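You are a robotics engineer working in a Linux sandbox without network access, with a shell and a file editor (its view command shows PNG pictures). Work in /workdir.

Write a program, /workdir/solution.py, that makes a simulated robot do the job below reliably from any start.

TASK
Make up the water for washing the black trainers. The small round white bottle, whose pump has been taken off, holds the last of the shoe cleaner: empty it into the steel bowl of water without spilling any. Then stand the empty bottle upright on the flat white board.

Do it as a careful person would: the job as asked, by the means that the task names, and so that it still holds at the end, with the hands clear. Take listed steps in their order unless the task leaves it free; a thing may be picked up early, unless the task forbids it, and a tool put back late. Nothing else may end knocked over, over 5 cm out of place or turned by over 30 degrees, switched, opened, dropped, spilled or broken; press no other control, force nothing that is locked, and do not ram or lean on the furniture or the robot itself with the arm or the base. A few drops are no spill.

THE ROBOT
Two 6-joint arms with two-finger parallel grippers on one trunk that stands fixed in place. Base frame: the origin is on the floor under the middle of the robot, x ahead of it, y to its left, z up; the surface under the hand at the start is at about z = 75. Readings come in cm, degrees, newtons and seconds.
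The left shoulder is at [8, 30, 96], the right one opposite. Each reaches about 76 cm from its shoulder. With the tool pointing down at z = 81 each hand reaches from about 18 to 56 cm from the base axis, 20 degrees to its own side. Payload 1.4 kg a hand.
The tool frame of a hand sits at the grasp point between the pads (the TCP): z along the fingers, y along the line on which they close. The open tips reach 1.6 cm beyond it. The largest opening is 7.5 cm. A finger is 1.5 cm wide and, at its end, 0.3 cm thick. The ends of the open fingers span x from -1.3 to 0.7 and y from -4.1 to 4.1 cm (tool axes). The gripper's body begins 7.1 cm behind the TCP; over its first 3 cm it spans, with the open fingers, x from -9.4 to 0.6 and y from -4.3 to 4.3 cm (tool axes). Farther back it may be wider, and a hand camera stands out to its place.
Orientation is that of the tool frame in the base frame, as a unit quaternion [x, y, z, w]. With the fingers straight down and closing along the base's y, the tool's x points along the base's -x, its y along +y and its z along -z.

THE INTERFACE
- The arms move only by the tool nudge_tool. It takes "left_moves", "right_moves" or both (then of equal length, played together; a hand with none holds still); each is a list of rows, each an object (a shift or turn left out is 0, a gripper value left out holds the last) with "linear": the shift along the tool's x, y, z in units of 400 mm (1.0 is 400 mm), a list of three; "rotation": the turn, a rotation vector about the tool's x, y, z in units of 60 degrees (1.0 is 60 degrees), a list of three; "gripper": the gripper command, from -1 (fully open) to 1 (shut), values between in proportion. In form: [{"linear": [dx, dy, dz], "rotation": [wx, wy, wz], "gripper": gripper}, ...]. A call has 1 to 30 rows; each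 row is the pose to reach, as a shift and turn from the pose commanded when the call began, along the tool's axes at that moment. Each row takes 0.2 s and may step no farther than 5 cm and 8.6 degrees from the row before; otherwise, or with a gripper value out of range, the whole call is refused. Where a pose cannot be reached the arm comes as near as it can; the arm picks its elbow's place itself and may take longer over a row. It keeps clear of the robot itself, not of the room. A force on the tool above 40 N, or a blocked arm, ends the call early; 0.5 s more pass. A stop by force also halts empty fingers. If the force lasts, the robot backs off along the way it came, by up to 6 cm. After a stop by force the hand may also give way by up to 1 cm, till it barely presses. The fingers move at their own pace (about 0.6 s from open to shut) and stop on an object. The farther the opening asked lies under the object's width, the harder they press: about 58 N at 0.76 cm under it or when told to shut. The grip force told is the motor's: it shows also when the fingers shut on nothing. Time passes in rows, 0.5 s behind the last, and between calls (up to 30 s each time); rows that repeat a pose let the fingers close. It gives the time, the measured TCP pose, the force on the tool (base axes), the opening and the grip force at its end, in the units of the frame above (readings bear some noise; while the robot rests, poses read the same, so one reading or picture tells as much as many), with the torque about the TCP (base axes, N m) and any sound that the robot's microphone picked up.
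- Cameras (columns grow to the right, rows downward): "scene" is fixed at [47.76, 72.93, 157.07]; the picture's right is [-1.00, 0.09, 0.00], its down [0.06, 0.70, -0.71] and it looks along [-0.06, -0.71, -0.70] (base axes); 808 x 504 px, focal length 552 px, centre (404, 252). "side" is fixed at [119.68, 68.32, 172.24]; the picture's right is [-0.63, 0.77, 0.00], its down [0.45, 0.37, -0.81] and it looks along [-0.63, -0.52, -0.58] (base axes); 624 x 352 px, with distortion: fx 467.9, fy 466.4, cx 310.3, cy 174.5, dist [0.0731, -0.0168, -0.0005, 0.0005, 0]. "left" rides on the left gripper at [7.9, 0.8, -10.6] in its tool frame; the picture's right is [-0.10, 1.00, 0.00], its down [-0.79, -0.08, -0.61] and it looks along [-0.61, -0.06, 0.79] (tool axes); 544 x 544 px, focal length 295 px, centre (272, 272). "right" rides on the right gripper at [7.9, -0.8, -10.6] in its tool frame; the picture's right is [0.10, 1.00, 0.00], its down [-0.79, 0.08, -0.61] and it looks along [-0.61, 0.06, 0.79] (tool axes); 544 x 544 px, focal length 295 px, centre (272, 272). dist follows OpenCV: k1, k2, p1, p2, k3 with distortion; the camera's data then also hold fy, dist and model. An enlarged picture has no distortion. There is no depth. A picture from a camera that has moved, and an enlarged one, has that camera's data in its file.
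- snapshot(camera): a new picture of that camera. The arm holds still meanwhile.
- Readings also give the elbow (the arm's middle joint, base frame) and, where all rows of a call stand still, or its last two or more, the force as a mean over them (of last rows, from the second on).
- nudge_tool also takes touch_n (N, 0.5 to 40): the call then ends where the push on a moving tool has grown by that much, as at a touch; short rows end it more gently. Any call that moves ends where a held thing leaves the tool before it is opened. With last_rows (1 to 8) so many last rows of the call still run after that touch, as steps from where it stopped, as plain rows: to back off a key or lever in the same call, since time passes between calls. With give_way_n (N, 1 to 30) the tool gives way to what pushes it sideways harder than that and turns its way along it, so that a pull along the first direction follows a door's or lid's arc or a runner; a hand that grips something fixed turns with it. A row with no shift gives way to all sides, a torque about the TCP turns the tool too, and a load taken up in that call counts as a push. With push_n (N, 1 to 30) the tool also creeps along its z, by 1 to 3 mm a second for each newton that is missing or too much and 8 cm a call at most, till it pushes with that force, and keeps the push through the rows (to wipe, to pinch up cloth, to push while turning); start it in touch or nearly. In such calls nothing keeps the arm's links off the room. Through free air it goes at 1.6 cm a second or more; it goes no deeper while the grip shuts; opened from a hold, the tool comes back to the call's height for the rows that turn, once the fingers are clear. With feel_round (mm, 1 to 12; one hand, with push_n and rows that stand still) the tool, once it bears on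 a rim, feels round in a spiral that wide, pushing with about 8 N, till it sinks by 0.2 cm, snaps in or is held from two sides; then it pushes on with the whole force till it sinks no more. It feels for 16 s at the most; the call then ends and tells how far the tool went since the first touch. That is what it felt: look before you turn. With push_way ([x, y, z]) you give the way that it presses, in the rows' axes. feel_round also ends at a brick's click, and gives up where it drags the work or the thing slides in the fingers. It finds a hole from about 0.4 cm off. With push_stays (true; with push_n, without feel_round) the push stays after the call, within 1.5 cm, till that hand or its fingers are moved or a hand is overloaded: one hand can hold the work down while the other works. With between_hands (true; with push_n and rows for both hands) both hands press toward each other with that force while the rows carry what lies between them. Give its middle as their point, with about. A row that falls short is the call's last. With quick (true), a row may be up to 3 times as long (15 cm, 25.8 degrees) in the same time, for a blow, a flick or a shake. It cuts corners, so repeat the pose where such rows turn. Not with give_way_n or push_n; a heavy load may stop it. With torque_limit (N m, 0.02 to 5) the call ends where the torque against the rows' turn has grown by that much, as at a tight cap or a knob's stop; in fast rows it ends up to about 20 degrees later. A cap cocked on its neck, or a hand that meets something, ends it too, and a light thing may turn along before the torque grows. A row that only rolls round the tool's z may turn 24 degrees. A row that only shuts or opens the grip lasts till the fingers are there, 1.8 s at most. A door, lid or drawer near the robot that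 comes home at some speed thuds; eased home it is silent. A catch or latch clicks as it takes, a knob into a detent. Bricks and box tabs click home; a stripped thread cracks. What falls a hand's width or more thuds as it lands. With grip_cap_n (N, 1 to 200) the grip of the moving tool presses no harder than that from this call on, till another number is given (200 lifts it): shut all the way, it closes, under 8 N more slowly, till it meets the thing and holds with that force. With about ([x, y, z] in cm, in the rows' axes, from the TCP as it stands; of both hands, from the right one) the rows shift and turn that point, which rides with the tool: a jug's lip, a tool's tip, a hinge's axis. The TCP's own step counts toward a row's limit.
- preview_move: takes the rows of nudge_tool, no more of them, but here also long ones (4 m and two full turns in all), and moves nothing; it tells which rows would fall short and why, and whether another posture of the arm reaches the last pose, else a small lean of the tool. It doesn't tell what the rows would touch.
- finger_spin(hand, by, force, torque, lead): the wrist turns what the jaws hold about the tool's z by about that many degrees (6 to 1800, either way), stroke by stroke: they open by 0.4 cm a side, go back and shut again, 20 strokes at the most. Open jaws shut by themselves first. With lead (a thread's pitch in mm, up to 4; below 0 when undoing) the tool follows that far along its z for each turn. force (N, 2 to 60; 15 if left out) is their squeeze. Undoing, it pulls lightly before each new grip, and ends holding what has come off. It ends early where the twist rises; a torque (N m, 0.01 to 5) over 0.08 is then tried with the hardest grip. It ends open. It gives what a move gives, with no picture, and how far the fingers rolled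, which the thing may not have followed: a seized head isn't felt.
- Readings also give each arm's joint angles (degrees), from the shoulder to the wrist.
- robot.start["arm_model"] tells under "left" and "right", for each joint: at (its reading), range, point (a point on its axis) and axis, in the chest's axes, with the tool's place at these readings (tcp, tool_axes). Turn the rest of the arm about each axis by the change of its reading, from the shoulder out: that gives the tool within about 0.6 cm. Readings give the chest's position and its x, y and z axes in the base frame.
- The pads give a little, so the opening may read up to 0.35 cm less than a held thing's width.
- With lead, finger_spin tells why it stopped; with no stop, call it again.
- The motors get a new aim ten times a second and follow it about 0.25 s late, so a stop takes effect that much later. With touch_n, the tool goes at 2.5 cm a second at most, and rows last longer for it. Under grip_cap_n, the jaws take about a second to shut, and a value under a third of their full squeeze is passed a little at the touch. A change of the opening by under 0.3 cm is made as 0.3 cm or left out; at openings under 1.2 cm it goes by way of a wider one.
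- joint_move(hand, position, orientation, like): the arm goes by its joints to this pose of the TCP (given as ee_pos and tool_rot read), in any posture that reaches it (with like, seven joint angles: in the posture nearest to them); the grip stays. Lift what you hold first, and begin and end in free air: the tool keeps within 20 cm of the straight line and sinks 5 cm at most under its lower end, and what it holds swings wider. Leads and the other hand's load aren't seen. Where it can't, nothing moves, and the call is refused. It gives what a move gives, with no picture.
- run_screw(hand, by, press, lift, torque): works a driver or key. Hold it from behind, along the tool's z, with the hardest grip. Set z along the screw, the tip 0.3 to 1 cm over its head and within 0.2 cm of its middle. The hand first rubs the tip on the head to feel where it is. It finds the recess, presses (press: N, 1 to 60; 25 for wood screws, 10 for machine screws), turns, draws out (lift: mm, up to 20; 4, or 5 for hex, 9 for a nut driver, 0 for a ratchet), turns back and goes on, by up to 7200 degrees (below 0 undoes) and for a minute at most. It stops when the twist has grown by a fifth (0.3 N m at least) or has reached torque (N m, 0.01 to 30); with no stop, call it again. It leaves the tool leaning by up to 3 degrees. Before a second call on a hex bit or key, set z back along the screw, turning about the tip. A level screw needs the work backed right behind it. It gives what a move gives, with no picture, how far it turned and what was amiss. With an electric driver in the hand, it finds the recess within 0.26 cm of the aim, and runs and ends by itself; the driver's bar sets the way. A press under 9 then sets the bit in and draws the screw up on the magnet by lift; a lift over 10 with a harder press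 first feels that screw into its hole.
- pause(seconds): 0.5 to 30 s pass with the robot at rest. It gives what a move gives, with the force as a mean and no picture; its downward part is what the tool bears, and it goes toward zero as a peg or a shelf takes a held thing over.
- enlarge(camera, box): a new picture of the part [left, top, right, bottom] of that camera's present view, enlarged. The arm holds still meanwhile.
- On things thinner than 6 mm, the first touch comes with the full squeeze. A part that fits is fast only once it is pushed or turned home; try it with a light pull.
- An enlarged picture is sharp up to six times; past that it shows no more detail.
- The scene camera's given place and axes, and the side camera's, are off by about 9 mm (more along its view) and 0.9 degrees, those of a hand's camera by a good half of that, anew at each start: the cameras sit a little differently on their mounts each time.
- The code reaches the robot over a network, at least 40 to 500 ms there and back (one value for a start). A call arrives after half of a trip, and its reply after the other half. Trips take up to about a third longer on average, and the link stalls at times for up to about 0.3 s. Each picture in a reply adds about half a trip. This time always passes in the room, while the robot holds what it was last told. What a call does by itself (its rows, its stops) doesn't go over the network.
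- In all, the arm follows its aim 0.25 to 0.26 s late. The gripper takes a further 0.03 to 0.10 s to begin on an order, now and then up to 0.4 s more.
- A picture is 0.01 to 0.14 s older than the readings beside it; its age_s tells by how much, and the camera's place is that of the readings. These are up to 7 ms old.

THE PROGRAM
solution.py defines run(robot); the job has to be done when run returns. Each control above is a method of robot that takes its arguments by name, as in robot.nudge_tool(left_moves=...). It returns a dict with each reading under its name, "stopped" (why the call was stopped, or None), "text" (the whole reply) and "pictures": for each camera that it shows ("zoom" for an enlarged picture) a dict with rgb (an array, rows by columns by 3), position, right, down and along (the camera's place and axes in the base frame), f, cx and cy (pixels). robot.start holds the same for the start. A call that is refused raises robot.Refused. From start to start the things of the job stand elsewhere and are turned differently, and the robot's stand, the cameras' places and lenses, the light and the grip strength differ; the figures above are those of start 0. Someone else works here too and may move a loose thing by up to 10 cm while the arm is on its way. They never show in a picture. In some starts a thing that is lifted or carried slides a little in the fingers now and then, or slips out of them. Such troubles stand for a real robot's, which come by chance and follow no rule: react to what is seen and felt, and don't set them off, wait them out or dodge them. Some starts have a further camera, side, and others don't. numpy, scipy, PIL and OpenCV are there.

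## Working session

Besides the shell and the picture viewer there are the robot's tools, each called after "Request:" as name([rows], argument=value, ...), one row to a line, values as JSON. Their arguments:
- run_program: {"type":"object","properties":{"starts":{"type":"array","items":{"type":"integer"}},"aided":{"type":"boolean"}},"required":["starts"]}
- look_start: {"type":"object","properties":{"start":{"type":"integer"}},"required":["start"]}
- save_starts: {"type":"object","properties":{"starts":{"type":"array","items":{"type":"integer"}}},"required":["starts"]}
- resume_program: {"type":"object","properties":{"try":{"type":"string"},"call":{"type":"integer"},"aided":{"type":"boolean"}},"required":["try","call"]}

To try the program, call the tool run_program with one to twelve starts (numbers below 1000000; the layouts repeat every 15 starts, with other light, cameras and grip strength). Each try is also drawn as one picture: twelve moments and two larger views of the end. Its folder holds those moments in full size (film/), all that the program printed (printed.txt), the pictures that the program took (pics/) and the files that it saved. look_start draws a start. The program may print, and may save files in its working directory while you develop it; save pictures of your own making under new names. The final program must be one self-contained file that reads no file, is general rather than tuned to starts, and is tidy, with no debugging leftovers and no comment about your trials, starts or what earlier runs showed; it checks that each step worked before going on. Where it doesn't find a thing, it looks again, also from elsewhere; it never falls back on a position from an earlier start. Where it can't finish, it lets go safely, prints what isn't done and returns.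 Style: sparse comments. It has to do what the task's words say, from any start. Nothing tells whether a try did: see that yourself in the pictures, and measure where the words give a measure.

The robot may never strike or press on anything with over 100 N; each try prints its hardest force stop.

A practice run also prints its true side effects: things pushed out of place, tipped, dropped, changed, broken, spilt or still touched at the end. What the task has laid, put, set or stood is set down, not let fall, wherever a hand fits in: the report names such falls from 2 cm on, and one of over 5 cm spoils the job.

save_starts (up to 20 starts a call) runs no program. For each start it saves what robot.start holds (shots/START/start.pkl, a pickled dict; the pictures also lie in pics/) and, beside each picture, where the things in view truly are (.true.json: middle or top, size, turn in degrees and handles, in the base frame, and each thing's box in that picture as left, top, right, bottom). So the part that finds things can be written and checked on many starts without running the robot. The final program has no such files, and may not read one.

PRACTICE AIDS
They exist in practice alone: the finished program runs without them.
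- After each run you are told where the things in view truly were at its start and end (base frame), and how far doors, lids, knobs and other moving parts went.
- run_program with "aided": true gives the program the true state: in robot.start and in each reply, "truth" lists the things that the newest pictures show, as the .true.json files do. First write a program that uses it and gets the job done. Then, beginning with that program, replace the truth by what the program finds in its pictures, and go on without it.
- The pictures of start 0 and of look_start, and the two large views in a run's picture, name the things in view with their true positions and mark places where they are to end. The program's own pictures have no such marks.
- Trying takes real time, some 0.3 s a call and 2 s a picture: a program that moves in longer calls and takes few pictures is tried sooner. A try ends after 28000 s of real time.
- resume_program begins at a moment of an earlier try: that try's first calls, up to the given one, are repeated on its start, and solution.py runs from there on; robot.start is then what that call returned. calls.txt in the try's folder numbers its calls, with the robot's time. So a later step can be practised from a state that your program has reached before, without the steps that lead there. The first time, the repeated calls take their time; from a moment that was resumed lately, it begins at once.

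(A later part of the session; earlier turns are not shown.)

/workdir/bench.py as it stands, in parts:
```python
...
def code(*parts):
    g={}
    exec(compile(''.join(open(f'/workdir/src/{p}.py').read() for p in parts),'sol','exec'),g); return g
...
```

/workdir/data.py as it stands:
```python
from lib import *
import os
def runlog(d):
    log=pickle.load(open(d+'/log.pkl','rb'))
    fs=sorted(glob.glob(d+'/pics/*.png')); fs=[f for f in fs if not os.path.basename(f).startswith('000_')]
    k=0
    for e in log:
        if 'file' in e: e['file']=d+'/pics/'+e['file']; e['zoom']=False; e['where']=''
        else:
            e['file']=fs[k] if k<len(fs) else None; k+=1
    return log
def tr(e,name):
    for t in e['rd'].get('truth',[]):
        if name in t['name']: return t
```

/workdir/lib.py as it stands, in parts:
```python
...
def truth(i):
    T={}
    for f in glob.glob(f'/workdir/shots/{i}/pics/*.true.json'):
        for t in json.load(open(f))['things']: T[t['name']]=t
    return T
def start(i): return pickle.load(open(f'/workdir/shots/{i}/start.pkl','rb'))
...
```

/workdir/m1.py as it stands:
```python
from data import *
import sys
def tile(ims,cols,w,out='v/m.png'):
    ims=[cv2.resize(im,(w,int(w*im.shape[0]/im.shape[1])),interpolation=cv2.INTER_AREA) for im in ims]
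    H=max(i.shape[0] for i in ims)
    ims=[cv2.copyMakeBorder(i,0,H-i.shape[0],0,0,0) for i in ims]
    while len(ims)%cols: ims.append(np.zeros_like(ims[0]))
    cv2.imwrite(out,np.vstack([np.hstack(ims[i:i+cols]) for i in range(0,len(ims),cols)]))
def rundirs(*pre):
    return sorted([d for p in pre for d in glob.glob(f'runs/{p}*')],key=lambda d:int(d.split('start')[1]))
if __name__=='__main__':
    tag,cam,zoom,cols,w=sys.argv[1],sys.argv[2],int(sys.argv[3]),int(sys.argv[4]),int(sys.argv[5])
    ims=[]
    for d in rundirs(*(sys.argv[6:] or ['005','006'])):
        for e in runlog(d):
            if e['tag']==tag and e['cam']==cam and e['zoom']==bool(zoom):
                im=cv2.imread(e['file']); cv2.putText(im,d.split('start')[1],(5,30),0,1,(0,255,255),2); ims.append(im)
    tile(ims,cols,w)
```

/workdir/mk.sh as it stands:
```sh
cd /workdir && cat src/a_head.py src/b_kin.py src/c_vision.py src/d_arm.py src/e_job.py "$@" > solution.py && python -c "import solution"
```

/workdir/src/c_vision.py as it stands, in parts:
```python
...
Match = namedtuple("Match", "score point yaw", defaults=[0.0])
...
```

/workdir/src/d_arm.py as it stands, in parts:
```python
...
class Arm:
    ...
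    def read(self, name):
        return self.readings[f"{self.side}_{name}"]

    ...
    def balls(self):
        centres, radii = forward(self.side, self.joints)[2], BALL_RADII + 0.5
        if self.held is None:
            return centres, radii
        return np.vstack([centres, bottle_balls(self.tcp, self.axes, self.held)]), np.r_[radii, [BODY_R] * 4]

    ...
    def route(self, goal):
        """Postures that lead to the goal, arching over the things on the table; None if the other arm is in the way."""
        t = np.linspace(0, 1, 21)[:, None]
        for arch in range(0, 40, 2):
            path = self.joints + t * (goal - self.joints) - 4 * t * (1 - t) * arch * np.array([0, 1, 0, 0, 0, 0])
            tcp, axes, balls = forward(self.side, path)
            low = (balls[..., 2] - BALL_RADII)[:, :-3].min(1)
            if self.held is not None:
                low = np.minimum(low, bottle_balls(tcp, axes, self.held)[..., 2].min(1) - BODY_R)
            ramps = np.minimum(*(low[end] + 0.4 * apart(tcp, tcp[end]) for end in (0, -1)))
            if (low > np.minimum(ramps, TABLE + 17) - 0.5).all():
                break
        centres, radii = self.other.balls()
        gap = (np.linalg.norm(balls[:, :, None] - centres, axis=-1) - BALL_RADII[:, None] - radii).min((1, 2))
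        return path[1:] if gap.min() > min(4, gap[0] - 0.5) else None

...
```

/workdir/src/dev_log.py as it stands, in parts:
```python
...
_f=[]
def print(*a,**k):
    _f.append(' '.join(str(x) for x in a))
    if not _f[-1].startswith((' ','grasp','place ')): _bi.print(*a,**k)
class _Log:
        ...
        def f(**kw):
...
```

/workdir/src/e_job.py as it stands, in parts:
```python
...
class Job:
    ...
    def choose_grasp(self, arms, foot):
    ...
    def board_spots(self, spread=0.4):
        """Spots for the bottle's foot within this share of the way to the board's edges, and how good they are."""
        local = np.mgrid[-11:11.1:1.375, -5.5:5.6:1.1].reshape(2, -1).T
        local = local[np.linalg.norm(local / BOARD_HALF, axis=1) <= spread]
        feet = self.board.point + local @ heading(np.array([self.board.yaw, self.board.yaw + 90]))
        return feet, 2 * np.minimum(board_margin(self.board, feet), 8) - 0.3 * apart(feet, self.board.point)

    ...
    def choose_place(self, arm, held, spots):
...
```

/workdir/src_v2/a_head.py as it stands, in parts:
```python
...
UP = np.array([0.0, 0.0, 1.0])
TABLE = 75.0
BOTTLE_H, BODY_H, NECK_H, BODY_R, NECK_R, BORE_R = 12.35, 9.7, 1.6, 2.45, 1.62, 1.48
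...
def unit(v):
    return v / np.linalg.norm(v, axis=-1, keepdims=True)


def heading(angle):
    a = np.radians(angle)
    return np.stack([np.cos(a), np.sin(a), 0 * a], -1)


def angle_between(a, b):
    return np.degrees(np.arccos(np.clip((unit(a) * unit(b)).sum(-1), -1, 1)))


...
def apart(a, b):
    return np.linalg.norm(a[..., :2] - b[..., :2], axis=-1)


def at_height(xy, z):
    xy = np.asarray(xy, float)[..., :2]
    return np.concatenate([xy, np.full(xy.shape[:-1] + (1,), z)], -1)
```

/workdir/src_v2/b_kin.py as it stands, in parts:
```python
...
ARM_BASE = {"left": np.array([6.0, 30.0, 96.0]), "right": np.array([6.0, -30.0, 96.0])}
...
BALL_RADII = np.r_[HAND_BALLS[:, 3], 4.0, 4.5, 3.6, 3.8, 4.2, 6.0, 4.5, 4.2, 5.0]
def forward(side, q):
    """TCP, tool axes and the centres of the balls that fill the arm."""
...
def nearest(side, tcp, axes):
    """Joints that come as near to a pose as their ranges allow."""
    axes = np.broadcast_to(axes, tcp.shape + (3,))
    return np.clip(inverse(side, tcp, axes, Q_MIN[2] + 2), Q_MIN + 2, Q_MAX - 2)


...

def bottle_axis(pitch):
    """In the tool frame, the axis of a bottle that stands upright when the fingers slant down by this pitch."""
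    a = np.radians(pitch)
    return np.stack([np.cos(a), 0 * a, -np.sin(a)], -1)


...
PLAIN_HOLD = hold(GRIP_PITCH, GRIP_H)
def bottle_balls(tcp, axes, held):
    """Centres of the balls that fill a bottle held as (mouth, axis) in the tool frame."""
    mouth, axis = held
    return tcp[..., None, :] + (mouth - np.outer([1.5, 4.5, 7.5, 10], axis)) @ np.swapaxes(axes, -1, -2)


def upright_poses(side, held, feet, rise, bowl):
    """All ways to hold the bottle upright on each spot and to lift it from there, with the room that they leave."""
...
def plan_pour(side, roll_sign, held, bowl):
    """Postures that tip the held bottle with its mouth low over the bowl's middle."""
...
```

View /workdir/runs/013_start1065/film.png

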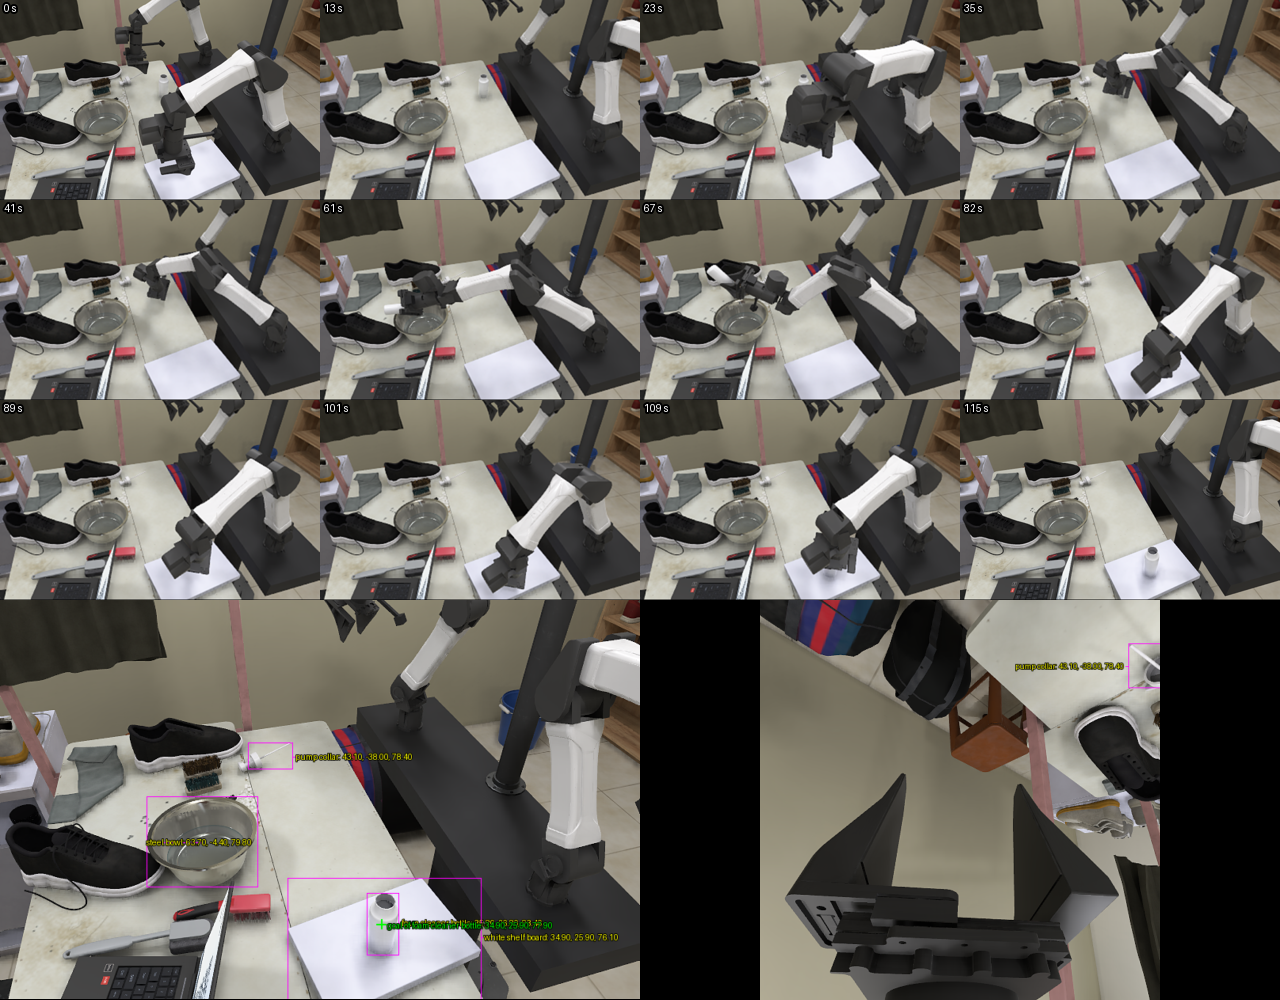

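```bash
cd /workdir; cat > b_lid.py <<'E'
from bench import *
G=code('a_head','b_kin','c_vision','d_arm','e_job'); globals().update({k:v for k,v in G.items() if not k.startswith('__')})
class FA(Arm):
    def __init__(s,side,q,held=None): s.side=side; s.q=np.array(q,float); s.held=held
    joints=property(lambda s:s.q); tcp=property(lambda s:forward(s.side,s.q)[0]); axes=property(lambda s:forward(s.side,s.q)[1])
def lid(T):
    top=np.array(T['laptop lid']['handles'][0]); piv=np.array(T['laptop lid']['pivot']); ax=unit(np.array(T['laptop lid']['axis']))
    return np.array([piv+(top-piv)*u*1.02+ax*w for u in np.linspace(0,1,12) for w in np.linspace(-16,16,33)])
def gap(side,path,held,pts):
    t=np.linspace(0,len(path)-1,4*len(path)); path=np.stack([np.interp(t,np.arange(len(path)),j) for j in path.T],1)
    tcp,axes,b=forward(side,path); r=BALL_RADII
    if held: b=np.concatenate([b,bottle_balls(tcp,axes,held)],1); r=np.r_[r,[BODY_R]*4]
    d=np.linalg.norm(b[:,:,None]-pts,axis=-1).min(-1)-r
    k=np.unravel_index(d.argmin(),d.shape); return f"{d.min():5.1f}(ball {k[1]})"
if __name__=='__main__':
  for i in range(15):
    T=truth(i); pts=lid(T); P={k.split()[-1]:v for k,v in T.items()}
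    job=Job.__new__(Job); job.bowl=Match(1,at_height(P['bowl']['centre'],84.6)); job.board=Match(1,at_height(P['board']['centre'],77.2),P['board']['yaw'])
    job.next_arm=None; job.tried=[]; job.lid=None
    foot=at_height(P['bottle']['centre'],75); s=f"{i:2} "
    for side in('right','left'):
        o=np.sign(ARM_BASE[side][1]); arm=FA(side,[o*55,-25,95,85,0,0]); arm.other=FA('left' if side=='right' else 'right',[-o*55,-25,95,85,0,0]); arm.other.other=arm
        if hasattr(Job,'note_obstacles'): pass
        try: _,tcp,axes=job.choose_grasp([arm],foot)
        except Setback: continue
        if upright_poses(side,PLAIN_HOLD,foot[None],10,job.bowl.point)[3].max()<1: continue
        arm.bowl=job.bowl.point
        q=nearest(side,tcp+13*UP,axes); s+=f"| {side[0]} to bottle {gap(side,arm.route(q),None,pts)}"; arm.q=q; arm.held=PLAIN_HOLD
        path,_=plan_pour(side,np.sign(q[5]),PLAIN_HOLD,job.bowl.point); s+=f" to bowl {gap(side,arm.route(path[0]),PLAIN_HOLD,pts)} pour {gap(side,path,PLAIN_HOLD,pts)}"
        arm.q=path[0]-[0,4,0,0,0,0]; pl=job.choose_place(arm,PLAIN_HOLD,job.board_spots())
        if pl: s+=f" to board {gap(side,arm.route(pl[1]),PLAIN_HOLD,pts)}"
    print(s)
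E
python b_lid.py
```

```text
 0 | r to bottle  34.2(ball 19) to bowl  14.5(ball 11) pour  14.0(ball 4)| l to bottle  13.0(ball 11) to bowl  13.1(ball 6) pour  12.6(ball 20) to board   0.8(ball 31)
 1 | r to bottle  38.0(ball 19) to bowl  14.3(ball 11) pour  14.1(ball 4) to board  12.3(ball 31)
 2 | r to bottle  38.7(ball 19) to bowl  14.3(ball 11) pour  14.1(ball 4) to board  11.1(ball 31)
 3 | r to bottle  32.2(ball 19) to bowl  14.3(ball 11) pour  14.1(ball 4) to board  11.6(ball 31)
 4 | r to bottle  44.9(ball 0) to bowl  22.3(ball 17) pour  22.1(ball 17) to board  16.4(ball 31)| l to bottle  14.5(ball 11) to bowl  13.1(ball 6) pour  13.1(ball 6) to board  10.7(ball 19)
 5 | r to bottle  33.3(ball 19) to bowl  14.3(ball 11) pour  14.1(ball 4) to board  11.7(ball 31)
 6 | r to bottle  24.4(ball 19) to bowl  14.1(ball 11) pour  13.6(ball 4) to board  10.8(ball 31)
 7 | r to bottle  32.8(ball 19) to bowl  14.3(ball 11) pour  14.1(ball 4) to board   8.6(ball 31)
 8 | r to bottle  31.3(ball 19) to bowl  14.9(ball 11) pour  14.1(ball 4) to board  11.7(ball 31)
 9 | r to bottle  30.0(ball 19) to bowl  15.0(ball 11) pour  14.1(ball 31)
10 | r to bottle  35.5(ball 19) to bowl  14.3(ball 11) pour  14.1(ball 4) to board  10.1(ball 31)
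11 | r to bottle  28.9(ball 19) to bowl  14.0(ball 11) pour  13.6(ball 4) to board   9.0(ball 31)
12 | r to bottle  36.9(ball 19) to bowl  14.3(ball 11) pour  14.1(ball 4)| l to bottle  14.8(ball 11) to bowl  13.0(ball 16) pour  12.1(ball 20) to board   2.5(ball 31)
13 | r to bottle  34.5(ball 19) to bowl  14.3(ball 11) pour  14.1(ball 4) to board  10.3(ball 31)
14 | r to bottle  33.3(ball 19) to bowl  15.0(ball 11) pour  14.1(ball 31)| l to bottle  13.7(ball 0) to bowl  19.0(ball 17) pour  16.7(ball 17) to board  12.9(ball 29)
```

```bash
cd /workdir; python - <<'E'
def sub(f,a,b):
    s=open(f).read(); assert s.count(a)==1,(f,a,s.count(a)); open(f,'w').write(s.replace(a,b))
D='src/d_arm.py'
sub(D,'''            low = (balls[..., 2] - BALL_RADII)[:, :-3].min(1)
            if self.held is not None:
                low = np.minimum(low, bottle_balls(tcp, axes, self.held)[..., 2].min(1) - BODY_R)
            ramps = np.minimum(*(low[end] + 0.4 * apart(tcp, tcp[end]) for end in (0, -1)))
            if (low > np.minimum(ramps, TABLE + 17) - 0.5).all():
                break
''','''            low = (headroom(balls) - BALL_RADII)[:, :-3].min(1)
            if self.held is not None:
                low = np.minimum(low, headroom(bottle_balls(tcp, axes, self.held)).min(1) - BODY_R)
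            ramps = np.minimum(*(low[end] + 0.4 * apart(tcp, tcp[end]) for end in (0, -1)))
            if (low > np.minimum(ramps, 0) - 0.5).all():
                break
''')
sub('src/b_kin.py','''def bottle_axis(pitch):''','''def headroom(points):
    """Height over what stands on the table: low things near the robot, and tall ones at the far side."""
    return points[..., 2] - TABLE - np.interp(points[..., 0], [44, 56], [17, 29])


def bottle_axis(pitch):''')
E
python b_lid.py | sed -E 's/\(ball [0-9]+\)//g'; python - <<'E'
import sys; sys.path.insert(0,'/workdir')
from b_lid import *
for i,side in((0,'left'),(12,'left'),(11,'right'),(3,'right')):
    T=truth(i); P={k.split()[-1]:v for k,v in T.items()}
    job=Job.__new__(Job); job.bowl=Match(1,at_height(P['bowl']['centre'],84.6)); job.board=Match(1,at_height(P['board']['centre'],77.2),P['board']['yaw']); job.next_arm=None; job.tried=[]
    o=np.sign(ARM_BASE[side][1]); arm=FA(side,[o*55,-25,95,85,0,0]); arm.other=FA('left' if side=='right' else 'right',[-o*55,-25,95,85,0,0]); arm.other.other=arm
    _,tcp,axes=job.choose_grasp([arm],at_height(P['bottle']['centre'],75)); arm.q=nearest(side,tcp+13*UP,axes); arm.held=PLAIN_HOLD
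    path,_=plan_pour(side,np.sign(arm.q[5]),PLAIN_HOLD,job.bowl.point)
    r=arm.route(path[0]); t,a,_=forward(side,r[1::3]); print(i,side,'to bowl z',t[:,2].round(),'tilt',angle_between(a@PLAIN_HOLD[1],UP).round())
    arm.q=path[0]-[0,4,0,0,0,0]; r=arm.route(job.choose_place(arm,PLAIN_HOLD,job.board_spots())[1]); t,a,_=forward(side,r[1::3]); print('   to board z',t[:,2].round(),'x',t[:,0].round(),'tilt',angle_between(a@PLAIN_HOLD[1],UP).round())
E
```

```text
 0 | r to bottle  34.2 to bowl  14.5 pour  14.0| l to bottle  13.0 to bowl  13.1 pour  12.6 to board   7.2
 1 | r to bottle  38.0 to bowl  14.3 pour  14.1 to board  14.4
 2 | r to bottle  38.7 to bowl  14.3 pour  14.1 to board  13.6
 3 | r to bottle  32.2 to bowl  14.3 pour  14.1 to board  13.4
 4 | r to bottle  44.9 to bowl  22.3 pour  22.1 to board  17.4| l to bottle  14.5 to bowl  13.1 pour  13.1 to board  10.7
 5 | r to bottle  33.3 to bowl  14.3 pour  14.1 to board  14.0
 6 | r to bottle  24.4 to bowl  14.1 pour  13.6 to board  13.5
 7 | r to bottle  32.8 to bowl  14.3 pour  14.1 to board  11.8
 8 | r to bottle  31.3 to bowl  14.9 pour  14.1 to board  14.4
 9 | r to bottle  30.0 to bowl  15.0 pour  14.1
10 | r to bottle  35.5 to bowl  14.3 pour  14.1 to board  12.3
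11 | r to bottle  28.9 to bowl  14.0 pour  13.6 to board  12.0
12 | r to bottle  36.9 to bowl  14.3 pour  14.1| l to bottle  14.8 to bowl  13.0 pour  12.1 to board   9.1
13 | r to bottle  34.5 to bowl  14.3 pour  14.1 to board  12.5
14 | r to bottle  33.3 to bowl  15.0 pour  14.1| l to bottle  13.7 to bowl  19.0 pour  16.7 to board  13.5
0 left to bowl z [ 98. 101. 103. 104. 103. 100.  95.] tilt [ 9. 21. 31. 40. 46. 51. 55.]
   to board z [107. 113. 114. 110. 105.  98.  93.] x [66. 61. 56. 52. 47. 41. 35.] tilt [61. 62. 60. 52. 40. 22.  0.]
12 left to bowl z [ 99. 103. 105. 106. 105. 101.  95.] tilt [10. 23. 34. 42. 48. 53. 55.]
   to board z [109. 117. 118. 115. 108. 100.  93.] x [71. 66. 61. 56. 52. 47. 41.] tilt [62. 64. 62. 54. 42. 23.  0.]
11 right to bowl z [ 99. 104. 107. 108. 107. 103.  95.] tilt [11. 26. 37. 46. 52. 55. 55.]
   to board z [104. 108. 109. 108. 104.  99.  93.] x [73. 68. 64. 60. 56. 52. 48.] tilt [57. 54. 48. 40. 29. 16.  0.]
3 right to bowl z [ 97. 100. 103. 105. 105. 102.  95.] tilt [11. 26. 38. 46. 52. 55. 55.]
   to board z [103. 107. 107. 106. 102.  98.  93.] x [67. 62. 57. 52. 48. 43. 39.] tilt [57. 54. 48. 40. 29. 16.  0.]
```

```bash
cd /workdir; cat > src/dev_fault.py <<'E'

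_survey=Job.survey
def _faulty(self):
    foot=_survey(self)
    if not hasattr(self,'_f'):
        rng=np.random.default_rng(int(abs(sum(self.robot.start['left_wrist_force'])*1000+self.robot.start['right_ee_pos'][0]*100)))
        self._f=[heading(rng.uniform(0,360))*rng.uniform(5,10) for _ in range(3)]
        print('fault shifts (bottle, bowl, board)',*[f[:2].round() for f in self._f])
        foot=foot._replace(point=foot.point+self._f[0])
        self.board=self.board._replace(point=self.board.point+self._f[2])
    return foot
Job.survey=_faulty
_pour=Job.pour
def _fpour(self,arm):
    if not hasattr(self,'_g'):
        self._g=1; self.bowl=self.bowl._replace(point=self.bowl.point+self._f[1])
    return _pour(self,arm)
Job.pour=_fpour
_run2=run
def run(robot):
    robot.start['pictures'].pop('side',None)
    _run2(robot)
E
sh mk.sh src/dev_log.py src/dev_fault.py
```

```text
(no output)
```

Request:
run_program(starts=[3000,3001,3002,3004,3006,3008,3009,3011,3012,3014], aided=true)

```text
start 3000: the program ran to its end; ended at 206 s after 94 calls; force stops 0; side effects: none; picture: runs/014_start3000/film.png
truly, at the start (base frame, cm): foam cleaner bottle middle [31.7, -21.3, 81.2], turned 50.0 degrees; steel bowl middle [63.7, -4.4, 79.8], turned 90.0 degrees; white shelf board middle [34.9, 25.9, 76.1], turned -171.0 degrees; pump collar middle [43.1, -38.0, 78.4], turned 142.0 degrees; foam cleaner pump middle [51.2, -36.8, 76.3], slid to -0.0 (shut 0.0, open 1.3); stiff nylon shoe brush middle [62.5, -30.8, 76.8], turned 99.0 degrees; horsehair shoe brush middle [62.1, -37.6, 77.2], turned 99.0 degrees; narrow detail brush middle [63.2, -22.7, 75.5], turned 107.0 degrees; red sole brush middle [62.6, 10.9, 77.0], turned 78.0 degrees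; laptop lid middle [67.8, 36.8, 86.6], turned to 111.0 degrees (shut 0.0, open 111.0); tongue of the black left trainer middle [64.8, -48.1, 83.8], turned to -0.0 degrees (shut 0.0, open 50.0); black left trainer middle [64.6, -47.9, 81.1], turned 98.0 degrees; laptop grave key middle [73.4, 21.5, 76.5], slid to -0.0 (shut 0.0, open 0.2); laptop one key middle [73.9, 23.4, 76.5], slid to -0.0 (shut 0.0, open 0.2); laptop two key middle [74.4, 25.2, 76.5], slid to -0.0 (shut 0.0, open 0.2); laptop three key middle [74.9, 27.0, 76.5], slid to -0.0 (shut 0.0, open 0.2)
truly, at the end (base frame, cm): foam cleaner bottle middle [34.8, 30.0, 83.4], turned -107.0 degrees; steel bowl middle [63.7, -4.4, 79.8], turned 90.0 degrees; white shelf board middle [34.9, 25.9, 76.1], turned -171.0 degrees; pump collar middle [43.1, -38.0, 78.4], turned 142.0 degrees
truly, parts that move: foam cleaner pump slides from 0 (shut) to 13 (open) mm: -0 at the start, -0 to -0 on the way, -0 at the end; laptop lid turns from 0 (shut) to 111 (open) degrees: 111 at the start, 111 to 111 on the way, 111 at the end; tongue of the black left trainer turns from 0 (shut) to 50 (open) degrees: -0 at the start, -0 to -0 on the way, -0 at the end; laptop grave key slides from 0 (shut) to 2 (open) mm: -0 at the start, -0 to -0 on the way, -0 at the end; laptop one key slides from 0 (shut) to 2 (open) mm: -0 at the start, -0 to -0 on the way, -0 at the end; laptop two key slides from 0 (shut) to 2 (open) mm: -0 at the start, -0 to -0 on the way, -0 at the end; laptop three key slides from 0 (shut) to 2 (open) mm: -0 at the start, -0 to -0 on the way, -0 at the end; laptop four key slides from 0 (shut) to 2 (open) mm: -0 at the start, -0 to -0 on the way, -0 at the end
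fault shifts (bottle, bowl, board) [ 6. -6.] [2. 7.] [ 0. -7.]
Done: the cleaner is in the bowl and the bottle stands on the board.

start 3001: the program ran to its end; ended at 144 s after 62 calls; force stops 0; side effects: none; picture: runs/014_start3001/film.png
truly, at the start (base frame, cm): foam cleaner bottle middle [44.7, -31.1, 81.2], turned 9.0 degrees; steel bowl middle [68.7, -4.4, 79.8], turned 90.0 degrees; white shelf board middle [39.4, 3.1, 76.1], turned 68.0 degrees; pump collar middle [48.0, -34.0, 78.4], turned -107.0 degrees; foam cleaner pump middle [56.3, -34.9, 76.7], slid to -0.0 (shut 0.0, open 1.3); stiff nylon shoe brush middle [67.5, -30.8, 76.8], turned 99.0 degrees; horsehair shoe brush middle [67.1, -37.6, 77.2], turned 99.0 degrees; narrow detail brush middle [68.2, -22.7, 75.5], turned 107.0 degrees; red sole brush middle [67.6, 10.9, 77.0], turned 78.0 degrees; laptop lid middle [72.8, 36.8, 86.6], turned to 111.0 degrees (shut 0.0, open 111.0); tongue of the black left trainer middle [69.8, -48.1, 83.8], turned to -0.0 degrees (shut 0.0, open 50.0); black left trainer middle [69.6, -47.9, 81.1], turned 98.0 degrees; laptop grave key middle [78.4, 21.5, 76.5], slid to -0.0 (shut 0.0, open 0.2); laptop one key middle [78.9, 23.4, 76.5], slid to -0.0 (shut 0.0, open 0.2); laptop two key middle [79.4, 25.2, 76.5], slid to -0.0 (shut 0.0, open 0.2); long-handled scouring brush middle [83.2, 13.8, 76.7], turned 83.0 degrees
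truly, at the end (base frame, cm): foam cleaner bottle middle [39.2, 3.7, 83.4], turned 71.0 degrees; steel bowl middle [68.7, -4.4, 79.8], turned 90.0 degrees; white shelf board middle [39.4, 3.1, 76.1], turned 68.0 degrees
truly, parts that move: foam cleaner pump slides from 0 (shut) to 13 (open) mm: -0 at the start, -0 to -0 on the way, -0 at the end; laptop lid turns from 0 (shut) to 111 (open) degrees: 111 at the start, 111 to 111 on the way, 111 at the end; tongue of the black left trainer turns from 0 (shut) to 50 (open) degrees: -0 at the start, -0 to -0 on the way, -0 at the end; laptop grave key slides from 0 (shut) to 2 (open) mm: -0 at the start, -0 to -0 on the way, -0 at the end; laptop one key slides from 0 (shut) to 2 (open) mm: -0 at the start, -0 to -0 on the way, -0 at the end; laptop two key slides from 0 (shut) to 2 (open) mm: -0 at the start, -0 to -0 on the way, -0 at the end; laptop three key slides from 0 (shut) to 2 (open) mm: -0 at the start, -0 to -0 on the way, -0 at the end; laptop tab key slides from 0 (shut) to 2 (open) mm: -0 at the start, -0 to -0 on the way, -0 at the end
fault shifts (bottle, bowl, board) [5. 2.] [1. 7.] [ 5. -3.]
Done: the cleaner is in the bowl and the bottle stands on the board.

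start 3002: the program ran to its end; ended at 124 s after 50 calls; force stops 0; side effects: none; picture: runs/014_start3002/film.png
truly, at the start (base frame, cm): foam cleaner bottle middle [35.4, -28.6, 81.2], turned 142.0 degrees; steel bowl middle [68.7, -4.4, 79.8], turned 90.0 degrees; white shelf board middle [44.8, 9.0, 76.1], turned -87.0 degrees; pump collar middle [48.1, -38.0, 78.4], turned 142.0 degrees; foam cleaner pump middle [56.2, -36.8, 76.3], slid to -0.0 (shut 0.0, open 1.3); stiff nylon shoe brush middle [67.5, -30.8, 76.8], turned 99.0 degrees; horsehair shoe brush middle [67.1, -37.6, 77.2], turned 99.0 degrees; narrow detail brush middle [68.2, -22.7, 75.5], turned 107.0 degrees; red sole brush middle [67.6, 10.9, 77.0], turned 78.0 degrees; laptop lid middle [72.8, 36.8, 86.6], turned to 111.0 degrees (shut 0.0, open 111.0); tongue of the black left trainer middle [69.8, -48.1, 83.8], turned to -0.0 degrees (shut 0.0, open 50.0); black left trainer middle [69.6, -47.9, 81.1], turned 98.0 degrees; laptop grave key middle [78.4, 21.5, 76.5], slid to -0.0 (shut 0.0, open 0.2); laptop one key middle [78.9, 23.4, 76.5], slid to -0.0 (shut 0.0, open 0.2); laptop two key middle [79.4, 25.2, 76.5], slid to -0.0 (shut 0.0, open 0.2); long-handled scouring brush middle [83.2, 13.8, 76.7], turned 83.0 degrees
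truly, at the end (base frame, cm): foam cleaner bottle middle [44.7, 10.4, 83.4], turned -147.0 degrees; steel bowl middle [68.7, -4.4, 79.8], turned 90.0 degrees; white shelf board middle [44.8, 9.0, 76.1], turned -87.0 degrees
truly, parts that move: foam cleaner pump slides from 0 (shut) to 13 (open) mm: -0 at the start, -0 to -0 on the way, -0 at the end; laptop lid turns from 0 (shut) to 111 (open) degrees: 111 at the start, 111 to 111 on the way, 111 at the end; tongue of the black left trainer turns from 0 (shut) to 50 (open) degrees: -0 at the start, -0 to -0 on the way, -0 at the end; laptop grave key slides from 0 (shut) to 2 (open) mm: -0 at the start, -0 to -0 on the way, -0 at the end; laptop one key slides from 0 (shut) to 2 (open) mm: -0 at the start, -0 to -0 on the way, -0 at the end; laptop two key slides from 0 (shut) to 2 (open) mm: -0 at the start, -0 to -0 on the way, -0 at the end; laptop three key slides from 0 (shut) to 2 (open) mm: -0 at the start, -0 to -0 on the way, -0 at the end; tongue of the black right trainer turns from 0 (shut) to 50 (open) degrees: -0 at the start, -0 to -0 on the way, -0 at the end
fault shifts (bottle, bowl, board) [-4.  7.] [-5. -1.] [-8. -2.]
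Done: the cleaner is in the bowl and the bottle stands on the board.

start 3004: the program ran to its end; ended at 104 s after 50 calls; force stops 0; side effects: none; picture: runs/014_start3004/film.png
truly, at the start (base frame, cm): foam cleaner bottle middle [28.7, -10.2, 81.2], turned 156.0 degrees; steel bowl middle [63.7, 0.6, 79.8], turned 90.0 degrees; white shelf board middle [32.7, 13.3, 76.1], turned 179.0 degrees; pump collar middle [43.1, -33.0, 78.4], turned 142.0 degrees; foam cleaner pump middle [51.2, -31.8, 76.3], slid to -0.0 (shut 0.0, open 1.3); horsehair shoe brush middle [62.1, -32.6, 77.2], turned 99.0 degrees; stiff nylon shoe brush middle [62.5, -25.8, 76.8], turned 99.0 degrees; red sole brush middle [62.6, 15.9, 77.0], turned 78.0 degrees; tongue of the black left trainer middle [64.8, -43.1, 83.8], turned to -0.0 degrees (shut 0.0, open 50.0); narrow detail brush middle [63.2, -17.7, 75.5], turned 107.0 degrees; laptop lid middle [67.8, 41.8, 86.6], turned to 111.0 degrees (shut 0.0, open 111.0); black left trainer middle [64.6, -42.9, 81.1], turned 98.0 degrees; laptop esc key middle [71.9, 27.0, 76.5], slid to -0.0 (shut 0.0, open 0.2); laptop f one key middle [72.4, 28.8, 76.5], slid to -0.0 (shut 0.0, open 0.2); laptop f two key middle [72.9, 30.6, 76.5], slid to -0.0 (shut 0.0, open 0.2); long-handled scouring brush middle [78.2, 18.8, 76.7], turned 83.0 degrees
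truly, at the end (base frame, cm): foam cleaner bottle middle [33.5, 12.6, 83.4], turned 173.0 degrees; steel bowl middle [63.7, 0.6, 79.8], turned 90.0 degrees; white shelf board middle [32.7, 13.3, 76.1], turned 179.0 degrees; pump collar middle [43.1, -33.0, 78.4], turned 142.0 degrees
truly, parts that move: foam cleaner pump slides from 0 (shut) to 13 (open) mm: -0 at the start, -0 to -0 on the way, -0 at the end; tongue of the black left trainer turns from 0 (shut) to 50 (open) degrees: -0 at the start, -0 to -0 on the way, -0 at the end; laptop lid turns from 0 (shut) to 111 (open) degrees: 111 at the start, 111 to 111 on the way, 111 at the end; laptop esc key slides from 0 (shut) to 2 (open) mm: -0 at the start, -0 to -0 on the way, -0 at the end; laptop f one key slides from 0 (shut) to 2 (open) mm: -0 at the start, -0 to -0 on the way, -0 at the end; laptop f two key slides from 0 (shut) to 2 (open) mm: -0 at the start, -0 to -0 on the way, -0 at the end; laptop f three key slides from 0 (shut) to 2 (open) mm: -0 at the start, -0 to -0 on the way, -0 at the end; laptop grave key slides from 0 (shut) to 2 (open) mm: -0 at the start, -0 to -0 on the way, -0 at the end
fault shifts (bottle, bowl, board) [-3. -6.] [-4. -7.] [-6. -5.]
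Done: the cleaner is in the bowl and the bottle stands on the board.

start 3006: the program ran to its end; ended at 118 s after 59 calls; force stops 0; side effects: none; picture: runs/014_start3006/film.png
truly, at the start (base frame, cm): foam cleaner bottle middle [47.8, -19.2, 81.2], turned -165.0 degrees; steel bowl middle [68.7, -9.4, 79.8], turned 90.0 degrees; white shelf board middle [40.3, 3.5, 76.1], turned -103.0 degrees; pump collar middle [48.1, -43.0, 78.4], turned 142.0 degrees; foam cleaner pump middle [56.2, -41.8, 76.3], slid to -0.0 (shut 0.0, open 1.3); narrow detail brush middle [68.2, -27.7, 75.5], turned 107.0 degrees; stiff nylon shoe brush middle [67.5, -35.8, 76.8], turned 99.0 degrees; horsehair shoe brush middle [67.1, -42.6, 77.2], turned 99.0 degrees; laptop lid middle [72.8, 31.8, 86.6], turned to 111.0 degrees (shut 0.0, open 111.0); red sole brush middle [67.6, 5.9, 77.0], turned 78.0 degrees; tongue of the black left trainer middle [69.8, -53.1, 83.8], turned to -0.0 degrees (shut 0.0, open 50.0); black left trainer middle [69.6, -52.9, 81.1], turned 98.0 degrees; laptop f one key middle [77.4, 18.8, 76.5], slid to -0.0 (shut 0.0, open 0.2); laptop f two key middle [77.9, 20.6, 76.5], slid to -0.0 (shut 0.0, open 0.2); laptop esc key middle [76.9, 17.0, 76.5], slid to -0.0 (shut 0.0, open 0.2); laptop f three key middle [78.4, 22.4, 76.5], slid to -0.0 (shut 0.0, open 0.2)
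truly, at the end (base frame, cm): foam cleaner bottle middle [41.5, 3.1, 83.4], turned -136.0 degrees; steel bowl middle [68.7, -9.4, 79.8], turned 90.0 degrees; white shelf board middle [40.3, 3.5, 76.1], turned -103.0 degrees
truly, parts that move: foam cleaner pump slides from 0 (shut) to 13 (open) mm: -0 at the start, -0 to -0 on the way, -0 at the end; laptop lid turns from 0 (shut) to 111 (open) degrees: 111 at the start, 111 to 111 on the way, 111 at the end; tongue of the black left trainer turns from 0 (shut) to 50 (open) degrees: -0 at the start, -0 to -0 on the way, -0 at the end; laptop f one key slides from 0 (shut) to 2 (open) mm: -0 at the start, -0 to -0 on the way, -0 at the end; laptop f two key slides from 0 (shut) to 2 (open) mm: -0 at the start, -0 to -0 on the way, -0 at the end; laptop esc key slides from 0 (shut) to 2 (open) mm: -0 at the start, -0 to -0 on the way, -0 at the end; laptop f three key slides from 0 (shut) to 2 (open) mm: -0 at the start, -0 to -0 on the way, -0 at the end; laptop f four key slides from 0 (shut) to 2 (open) mm: -0 at the start, -0 to -0 on the way, -0 at the end
fault shifts (bottle, bowl, board) [10.  2.] [-1. -6.] [-6. -5.]
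Done: the cleaner is in the bowl and the bottle stands on the board.

start 3008: the program ran to its end; ended at 80 s after 38 calls; force stops 0; side effects: none; picture: runs/014_start3008/film.png
truly, at the start (base frame, cm): foam cleaner bottle middle [49.4, -21.4, 81.2], turned 84.0 degrees; steel bowl middle [73.7, -4.4, 79.8], turned 90.0 degrees; white shelf board middle [48.2, 7.1, 76.1], turned 91.0 degrees; pump collar middle [53.1, -38.0, 78.4], turned 142.0 degrees; foam cleaner pump middle [61.2, -36.8, 76.3], slid to -0.0 (shut 0.0, open 1.3); stiff nylon shoe brush middle [72.5, -30.8, 76.8], turned 99.0 degrees; horsehair shoe brush middle [72.1, -37.6, 77.2], turned 99.0 degrees; narrow detail brush middle [73.2, -22.7, 75.5], turned 107.0 degrees; red sole brush middle [72.6, 10.9, 77.0], turned 78.0 degrees; laptop lid middle [77.8, 36.8, 86.6], turned to 111.0 degrees (shut 0.0, open 111.0); tongue of the black left trainer middle [74.8, -48.1, 83.8], turned to -0.0 degrees (shut 0.0, open 50.0); black left trainer middle [74.6, -47.9, 81.1], turned 98.0 degrees
truly, at the end (base frame, cm): foam cleaner bottle middle [50.7, -21.4, 81.2], turned 85.0 degrees; steel bowl middle [73.7, -4.4, 79.8], turned 90.0 degrees; white shelf board middle [48.2, 7.1, 76.1], turned 91.0 degrees; pump collar middle [53.1, -38.0, 78.4], turned 142.0 degrees; foam cleaner pump middle [61.2, -36.8, 76.3], slid to -0.0 (shut 0.0, open 1.3); narrow detail brush middle [73.2, -22.7, 75.5], turned 107.0 degrees; stiff nylon shoe brush middle [72.5, -30.8, 76.8], turned 99.0 degrees; horsehair shoe brush middle [72.1, -37.6, 77.2], turned 99.0 degrees; tongue of the black left trainer middle [74.8, -48.1, 83.8], turned to -0.0 degrees (shut 0.0, open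 50.0); red sole brush middle [72.6, 10.9, 77.0], turned 78.0 degrees; black left trainer middle [74.6, -47.9, 81.1], turned 98.0 degrees
truly, parts that move: foam cleaner pump slides from 0 (shut) to 13 (open) mm: -0 at the start, -0 to -0 on the way, -0 at the end; laptop lid turns from 0 (shut) to 111 (open) degrees: 111 at the start, 111 to 111 on the way, 111 at the end; tongue of the black left trainer turns from 0 (shut) to 50 (open) degrees: -0 at the start, -0 to -0 on the way, -0 at the end
fault shifts (bottle, bowl, board) [ 6. -2.] [6. 7.] [ 3. -9.]
Setback: there is no bare spot for the bottle in reach
Setback: there is no bare spot for the bottle in reach
Setback: there is no bare spot for the bottle in reach
Setback: there is no bare spot for the bottle in reach
Setback: there is no bare spot for the bottle in reach
Setback: there is no bare spot for the bottle in reach
Setback: there is no bare spot for the bottle in reach
Setback: there is no bare spot for the bottle in reach
Setback: there is no bare spot for the bottle in reach
Setback: there is no bare spot for the bottle in reach
Setback: there is no bare spot for the bottle in reach
Setback: there is no bare spot for the bottle in reach
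Setback: there is no bare spot for the bottle in reach
Setback: there is no bare spot for the bottle in reach
Setback: there is no bare spot for the bottle in reach
Not done: emptying the bottle into the bowl.
Not done: standing the empty bottle on the board.

start 3009: the program ran to its end; ended at 179 s after 88 calls; force stops 0; side effects: none; picture: runs/014_start3009/film.png
truly, at the start (base frame, cm): foam cleaner bottle middle [53.0, -17.1, 81.2], turned 39.0 degrees; steel bowl middle [68.7, 0.6, 79.8], turned 90.0 degrees; white shelf board middle [38.4, 29.6, 76.1], turned -79.0 degrees; pump collar middle [48.1, -33.0, 78.4], turned 142.0 degrees; foam cleaner pump middle [56.2, -31.8, 76.3], slid to -0.0 (shut 0.0, open 1.3); horsehair shoe brush middle [67.1, -32.6, 77.2], turned 99.0 degrees; red sole brush middle [67.6, 15.9, 77.0], turned 78.0 degrees; stiff nylon shoe brush middle [67.5, -25.8, 76.8], turned 99.0 degrees; narrow detail brush middle [68.2, -17.7, 75.5], turned 107.0 degrees; tongue of the black left trainer middle [69.8, -43.1, 83.8], turned to -0.0 degrees (shut 0.0, open 50.0); laptop lid middle [72.8, 41.8, 86.6], turned to 111.0 degrees (shut 0.0, open 111.0); black left trainer middle [69.6, -42.9, 81.1], turned 98.0 degrees; long-handled scouring brush middle [83.2, 18.8, 76.7], turned 83.0 degrees; laptop grave key middle [78.4, 26.5, 76.5], slid to -0.0 (shut 0.0, open 0.2); laptop one key middle [78.9, 28.4, 76.5], slid to -0.0 (shut 0.0, open 0.2); laptop two key middle [79.4, 30.2, 76.5], slid to -0.0 (shut 0.0, open 0.2)
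truly, at the end (base frame, cm): foam cleaner bottle middle [39.1, 30.6, 83.4], turned 90.0 degrees; steel bowl middle [68.7, 0.6, 79.8], turned 90.0 degrees; white shelf board middle [38.4, 29.6, 76.1], turned -79.0 degrees
truly, parts that move: foam cleaner pump slides from 0 (shut) to 13 (open) mm: -0 at the start, -0 to -0 on the way, -0 at the end; tongue of the black left trainer turns from 0 (shut) to 50 (open) degrees: -0 at the start, -0 to -0 on the way, -0 at the end; laptop lid turns from 0 (shut) to 111 (open) degrees: 111 at the start, 111 to 111 on the way, 111 at the end; laptop grave key slides from 0 (shut) to 2 (open) mm: -0 at the start, -0 to -0 on the way, -0 at the end; laptop one key slides from 0 (shut) to 2 (open) mm: -0 at the start, -0 to -0 on the way, -0 at the end; laptop two key slides from 0 (shut) to 2 (open) mm: -0 at the start, -0 to -0 on the way, -0 at the end; laptop three key slides from 0 (shut) to 2 (open) mm: -0 at the start, -0 to -0 on the way, -0 at the end; tongue of the black right trainer turns from 0 (shut) to 50 (open) degrees: -0 at the start, -0 to -0 on the way, -0 at the end
fault shifts (bottle, bowl, board) [-4.  5.] [-4.  7.] [3. 4.]
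Done: the cleaner is in the bowl and the bottle stands on the board.

start 3011: the program ran to its end; ended at 129 s after 52 calls; force stops 0; side effects: none; picture: runs/014_start3011/film.png
truly, at the start (base frame, cm): foam cleaner bottle middle [54.6, -25.1, 81.2], turned 40.0 degrees; steel bowl middle [73.7, -9.4, 79.8], turned 90.0 degrees; white shelf board middle [49.3, 11.8, 76.1], turned 80.0 degrees; pump collar middle [53.1, -43.0, 78.4], turned 142.0 degrees; foam cleaner pump middle [61.2, -41.8, 76.3], slid to -0.0 (shut 0.0, open 1.3); narrow detail brush middle [73.2, -27.7, 75.5], turned 107.0 degrees; stiff nylon shoe brush middle [72.5, -35.8, 76.8], turned 99.0 degrees; horsehair shoe brush middle [72.1, -42.6, 77.2], turned 99.0 degrees; laptop lid middle [77.8, 31.8, 86.6], turned to 111.0 degrees (shut 0.0, open 111.0); red sole brush middle [72.6, 5.9, 77.0], turned 78.0 degrees; tongue of the black left trainer middle [74.8, -53.1, 83.8], turned to -0.0 degrees (shut 0.0, open 50.0); black left trainer middle [74.6, -52.9, 81.1], turned 98.0 degrees
truly, at the end (base frame, cm): foam cleaner bottle middle [46.4, 6.2, 83.4], turned 83.0 degrees; steel bowl middle [73.7, -9.4, 79.8], turned 90.0 degrees; white shelf board middle [49.3, 11.8, 76.1], turned 80.0 degrees
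truly, parts that move: foam cleaner pump slides from 0 (shut) to 13 (open) mm: -0 at the start, -0 to -0 on the way, -0 at the end; laptop lid turns from 0 (shut) to 111 (open) degrees: 111 at the start, 111 to 111 on the way, 111 at the end; tongue of the black left trainer turns from 0 (shut) to 50 (open) degrees: -0 at the start, -0 to -0 on the way, -0 at the end; tongue of the black right trainer turns from 0 (shut) to 50 (open) degrees: -0 at the start, -0 to -0 on the way, -0 at the end; laptop esc key slides from 0 (shut) to 2 (open) mm: -0 at the start, -0 to -0 on the way, -0 at the end; laptop grave key slides from 0 (shut) to 2 (open) mm: -0 at the start, -0 to -0 on the way, -0 at the end; laptop tab key slides from 0 (shut) to 2 (open) mm: -0 at the start, -0 to -0 on the way, -0 at the end; laptop f one key slides from 0 (shut) to 2 (open) mm: -0 at the start, -0 to -0 on the way, -0 at the end
fault shifts (bottle, bowl, board) [ 4. -4.] [-6.  4.] [-7.  1.]
Done: the cleaner is in the bowl and the bottle stands on the board.

start 3012: the program ran to its end; ended at 191 s after 84 calls; force stops 0; side effects: none; picture: runs/014_start3012/film.png
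truly, at the start (base frame, cm): foam cleaner bottle middle [32.5, -19.6, 81.2], turned 81.0 degrees; steel bowl middle [68.7, -4.4, 79.8], turned 90.0 degrees; white shelf board middle [41.1, 23.9, 76.1], turned -103.0 degrees; pump collar middle [48.1, -38.0, 78.4], turned 142.0 degrees; foam cleaner pump middle [56.2, -36.8, 76.3], slid to -0.0 (shut 0.0, open 1.3); stiff nylon shoe brush middle [67.5, -30.8, 76.8], turned 99.0 degrees; horsehair shoe brush middle [67.1, -37.6, 77.2], turned 99.0 degrees; narrow detail brush middle [68.2, -22.7, 75.5], turned 107.0 degrees; red sole brush middle [67.6, 10.9, 77.0], turned 78.0 degrees; laptop lid middle [72.8, 36.8, 86.6], turned to 111.0 degrees (shut 0.0, open 111.0); tongue of the black left trainer middle [69.8, -48.1, 83.8], turned to -0.0 degrees (shut 0.0, open 50.0); black left trainer middle [69.6, -47.9, 81.1], turned 98.0 degrees; laptop esc key middle [76.9, 22.0, 76.5], slid to -0.0 (shut 0.0, open 0.2); laptop f one key middle [77.4, 23.8, 76.5], slid to -0.0 (shut 0.0, open 0.2); laptop f two key middle [77.9, 25.6, 76.5], slid to -0.0 (shut 0.0, open 0.2); laptop f three key middle [78.4, 27.4, 76.5], slid to -0.0 (shut 0.0, open 0.2)
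truly, at the end (base frame, cm): foam cleaner bottle middle [41.1, 26.2, 83.4], turned 137.0 degrees; steel bowl middle [68.7, -4.4, 79.8], turned 90.0 degrees; white shelf board middle [41.1, 23.9, 76.1], turned -103.0 degrees
truly, parts that move: foam cleaner pump slides from 0 (shut) to 13 (open) mm: -0 at the start, -0 to -0 on the way, -0 at the end; laptop lid turns from 0 (shut) to 111 (open) degrees: 111 at the start, 111 to 111 on the way, 111 at the end; tongue of the black left trainer turns from 0 (shut) to 50 (open) degrees: -0 at the start, -0 to -0 on the way, -0 at the end; laptop esc key slides from 0 (shut) to 2 (open) mm: -0 at the start, -0 to -0 on the way, -0 at the end; laptop f one key slides from 0 (shut) to 2 (open) mm: -0 at the start, -0 to -0 on the way, -0 at the end; laptop f two key slides from 0 (shut) to 2 (open) mm: -0 at the start, -0 to -0 on the way, -0 at the end; laptop f three key slides from 0 (shut) to 2 (open) mm: -0 at the start, -0 to -0 on the way, -0 at the end; laptop f four key slides from 0 (shut) to 2 (open) mm: -0 at the start, -0 to -0 on the way, -0 at the end
fault shifts (bottle, bowl, board) [-4. -8.] [9. 1.] [ 5. -3.]
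Done: the cleaner is in the bowl and the bottle stands on the board.

start 3014: the program ran to its end; ended at 246 s after 97 calls; force stops 0; side effects: none; picture: runs/014_start3014/film.png
truly, at the start (base frame, cm): foam cleaner bottle middle [39.5, -11.9, 81.2], turned 146.0 degrees; steel bowl middle [68.7, 0.6, 79.8], turned 90.0 degrees; white shelf board middle [44.5, 24.8, 76.1], turned 91.0 degrees; pump collar middle [48.1, -33.0, 78.4], turned 142.0 degrees; foam cleaner pump middle [56.2, -31.8, 76.3], slid to -0.0 (shut 0.0, open 1.3); red sole brush middle [67.6, 15.9, 77.0], turned 78.0 degrees; horsehair shoe brush middle [67.1, -32.6, 77.2], turned 99.0 degrees; stiff nylon shoe brush middle [67.5, -25.8, 76.8], turned 99.0 degrees; narrow detail brush middle [68.2, -17.7, 75.5], turned 107.0 degrees; tongue of the black left trainer middle [69.8, -43.1, 83.8], turned to -0.0 degrees (shut 0.0, open 50.0); laptop lid middle [72.8, 41.8, 86.6], turned to 111.0 degrees (shut 0.0, open 111.0); black left trainer middle [69.6, -42.9, 81.1], turned 98.0 degrees; laptop esc key middle [76.9, 27.0, 76.5], slid to -0.0 (shut 0.0, open 0.2); laptop f one key middle [77.4, 28.8, 76.5], slid to -0.0 (shut 0.0, open 0.2); laptop f two key middle [77.9, 30.6, 76.5], slid to -0.0 (shut 0.0, open 0.2); long-handled scouring brush middle [83.2, 18.8, 76.7], turned 83.0 degrees
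truly, at the end (base frame, cm): foam cleaner bottle middle [44.9, 23.8, 83.4], turned -165.0 degrees; steel bowl middle [68.7, 0.6, 79.8], turned 90.0 degrees; white shelf board middle [44.5, 24.8, 76.1], turned 91.0 degrees
truly, parts that move: foam cleaner pump slides from 0 (shut) to 13 (open) mm: -0 at the start, -0 to -0 on the way, -0 at the end; tongue of the black left trainer turns from 0 (shut) to 50 (open) degrees: -0 at the start, -0 to -0 on the way, -0 at the end; laptop lid turns from 0 (shut) to 111 (open) degrees: 111 at the start, 111 to 111 on the way, 111 at the end; laptop esc key slides from 0 (shut) to 2 (open) mm: -0 at the start, -0 to -0 on the way, -0 at the end; laptop f one key slides from 0 (shut) to 2 (open) mm: -0 at the start, -0 to -0 on the way, -0 at the end; laptop f two key slides from 0 (shut) to 2 (open) mm: -0 at the start, -0 to -0 on the way, -0 at the end; laptop f three key slides from 0 (shut) to 2 (open) mm: -0 at the start, -0 to -0 on the way, -0 at the end; laptop grave key slides from 0 (shut) to 2 (open) mm: -0 at the start, -0 to -0 on the way, -0 at the end
fault shifts (bottle, bowl, board) [-4.  7.] [8. 3.] [-5.  0.]
Done: the cleaner is in the bowl and the bottle stands on the board.
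```

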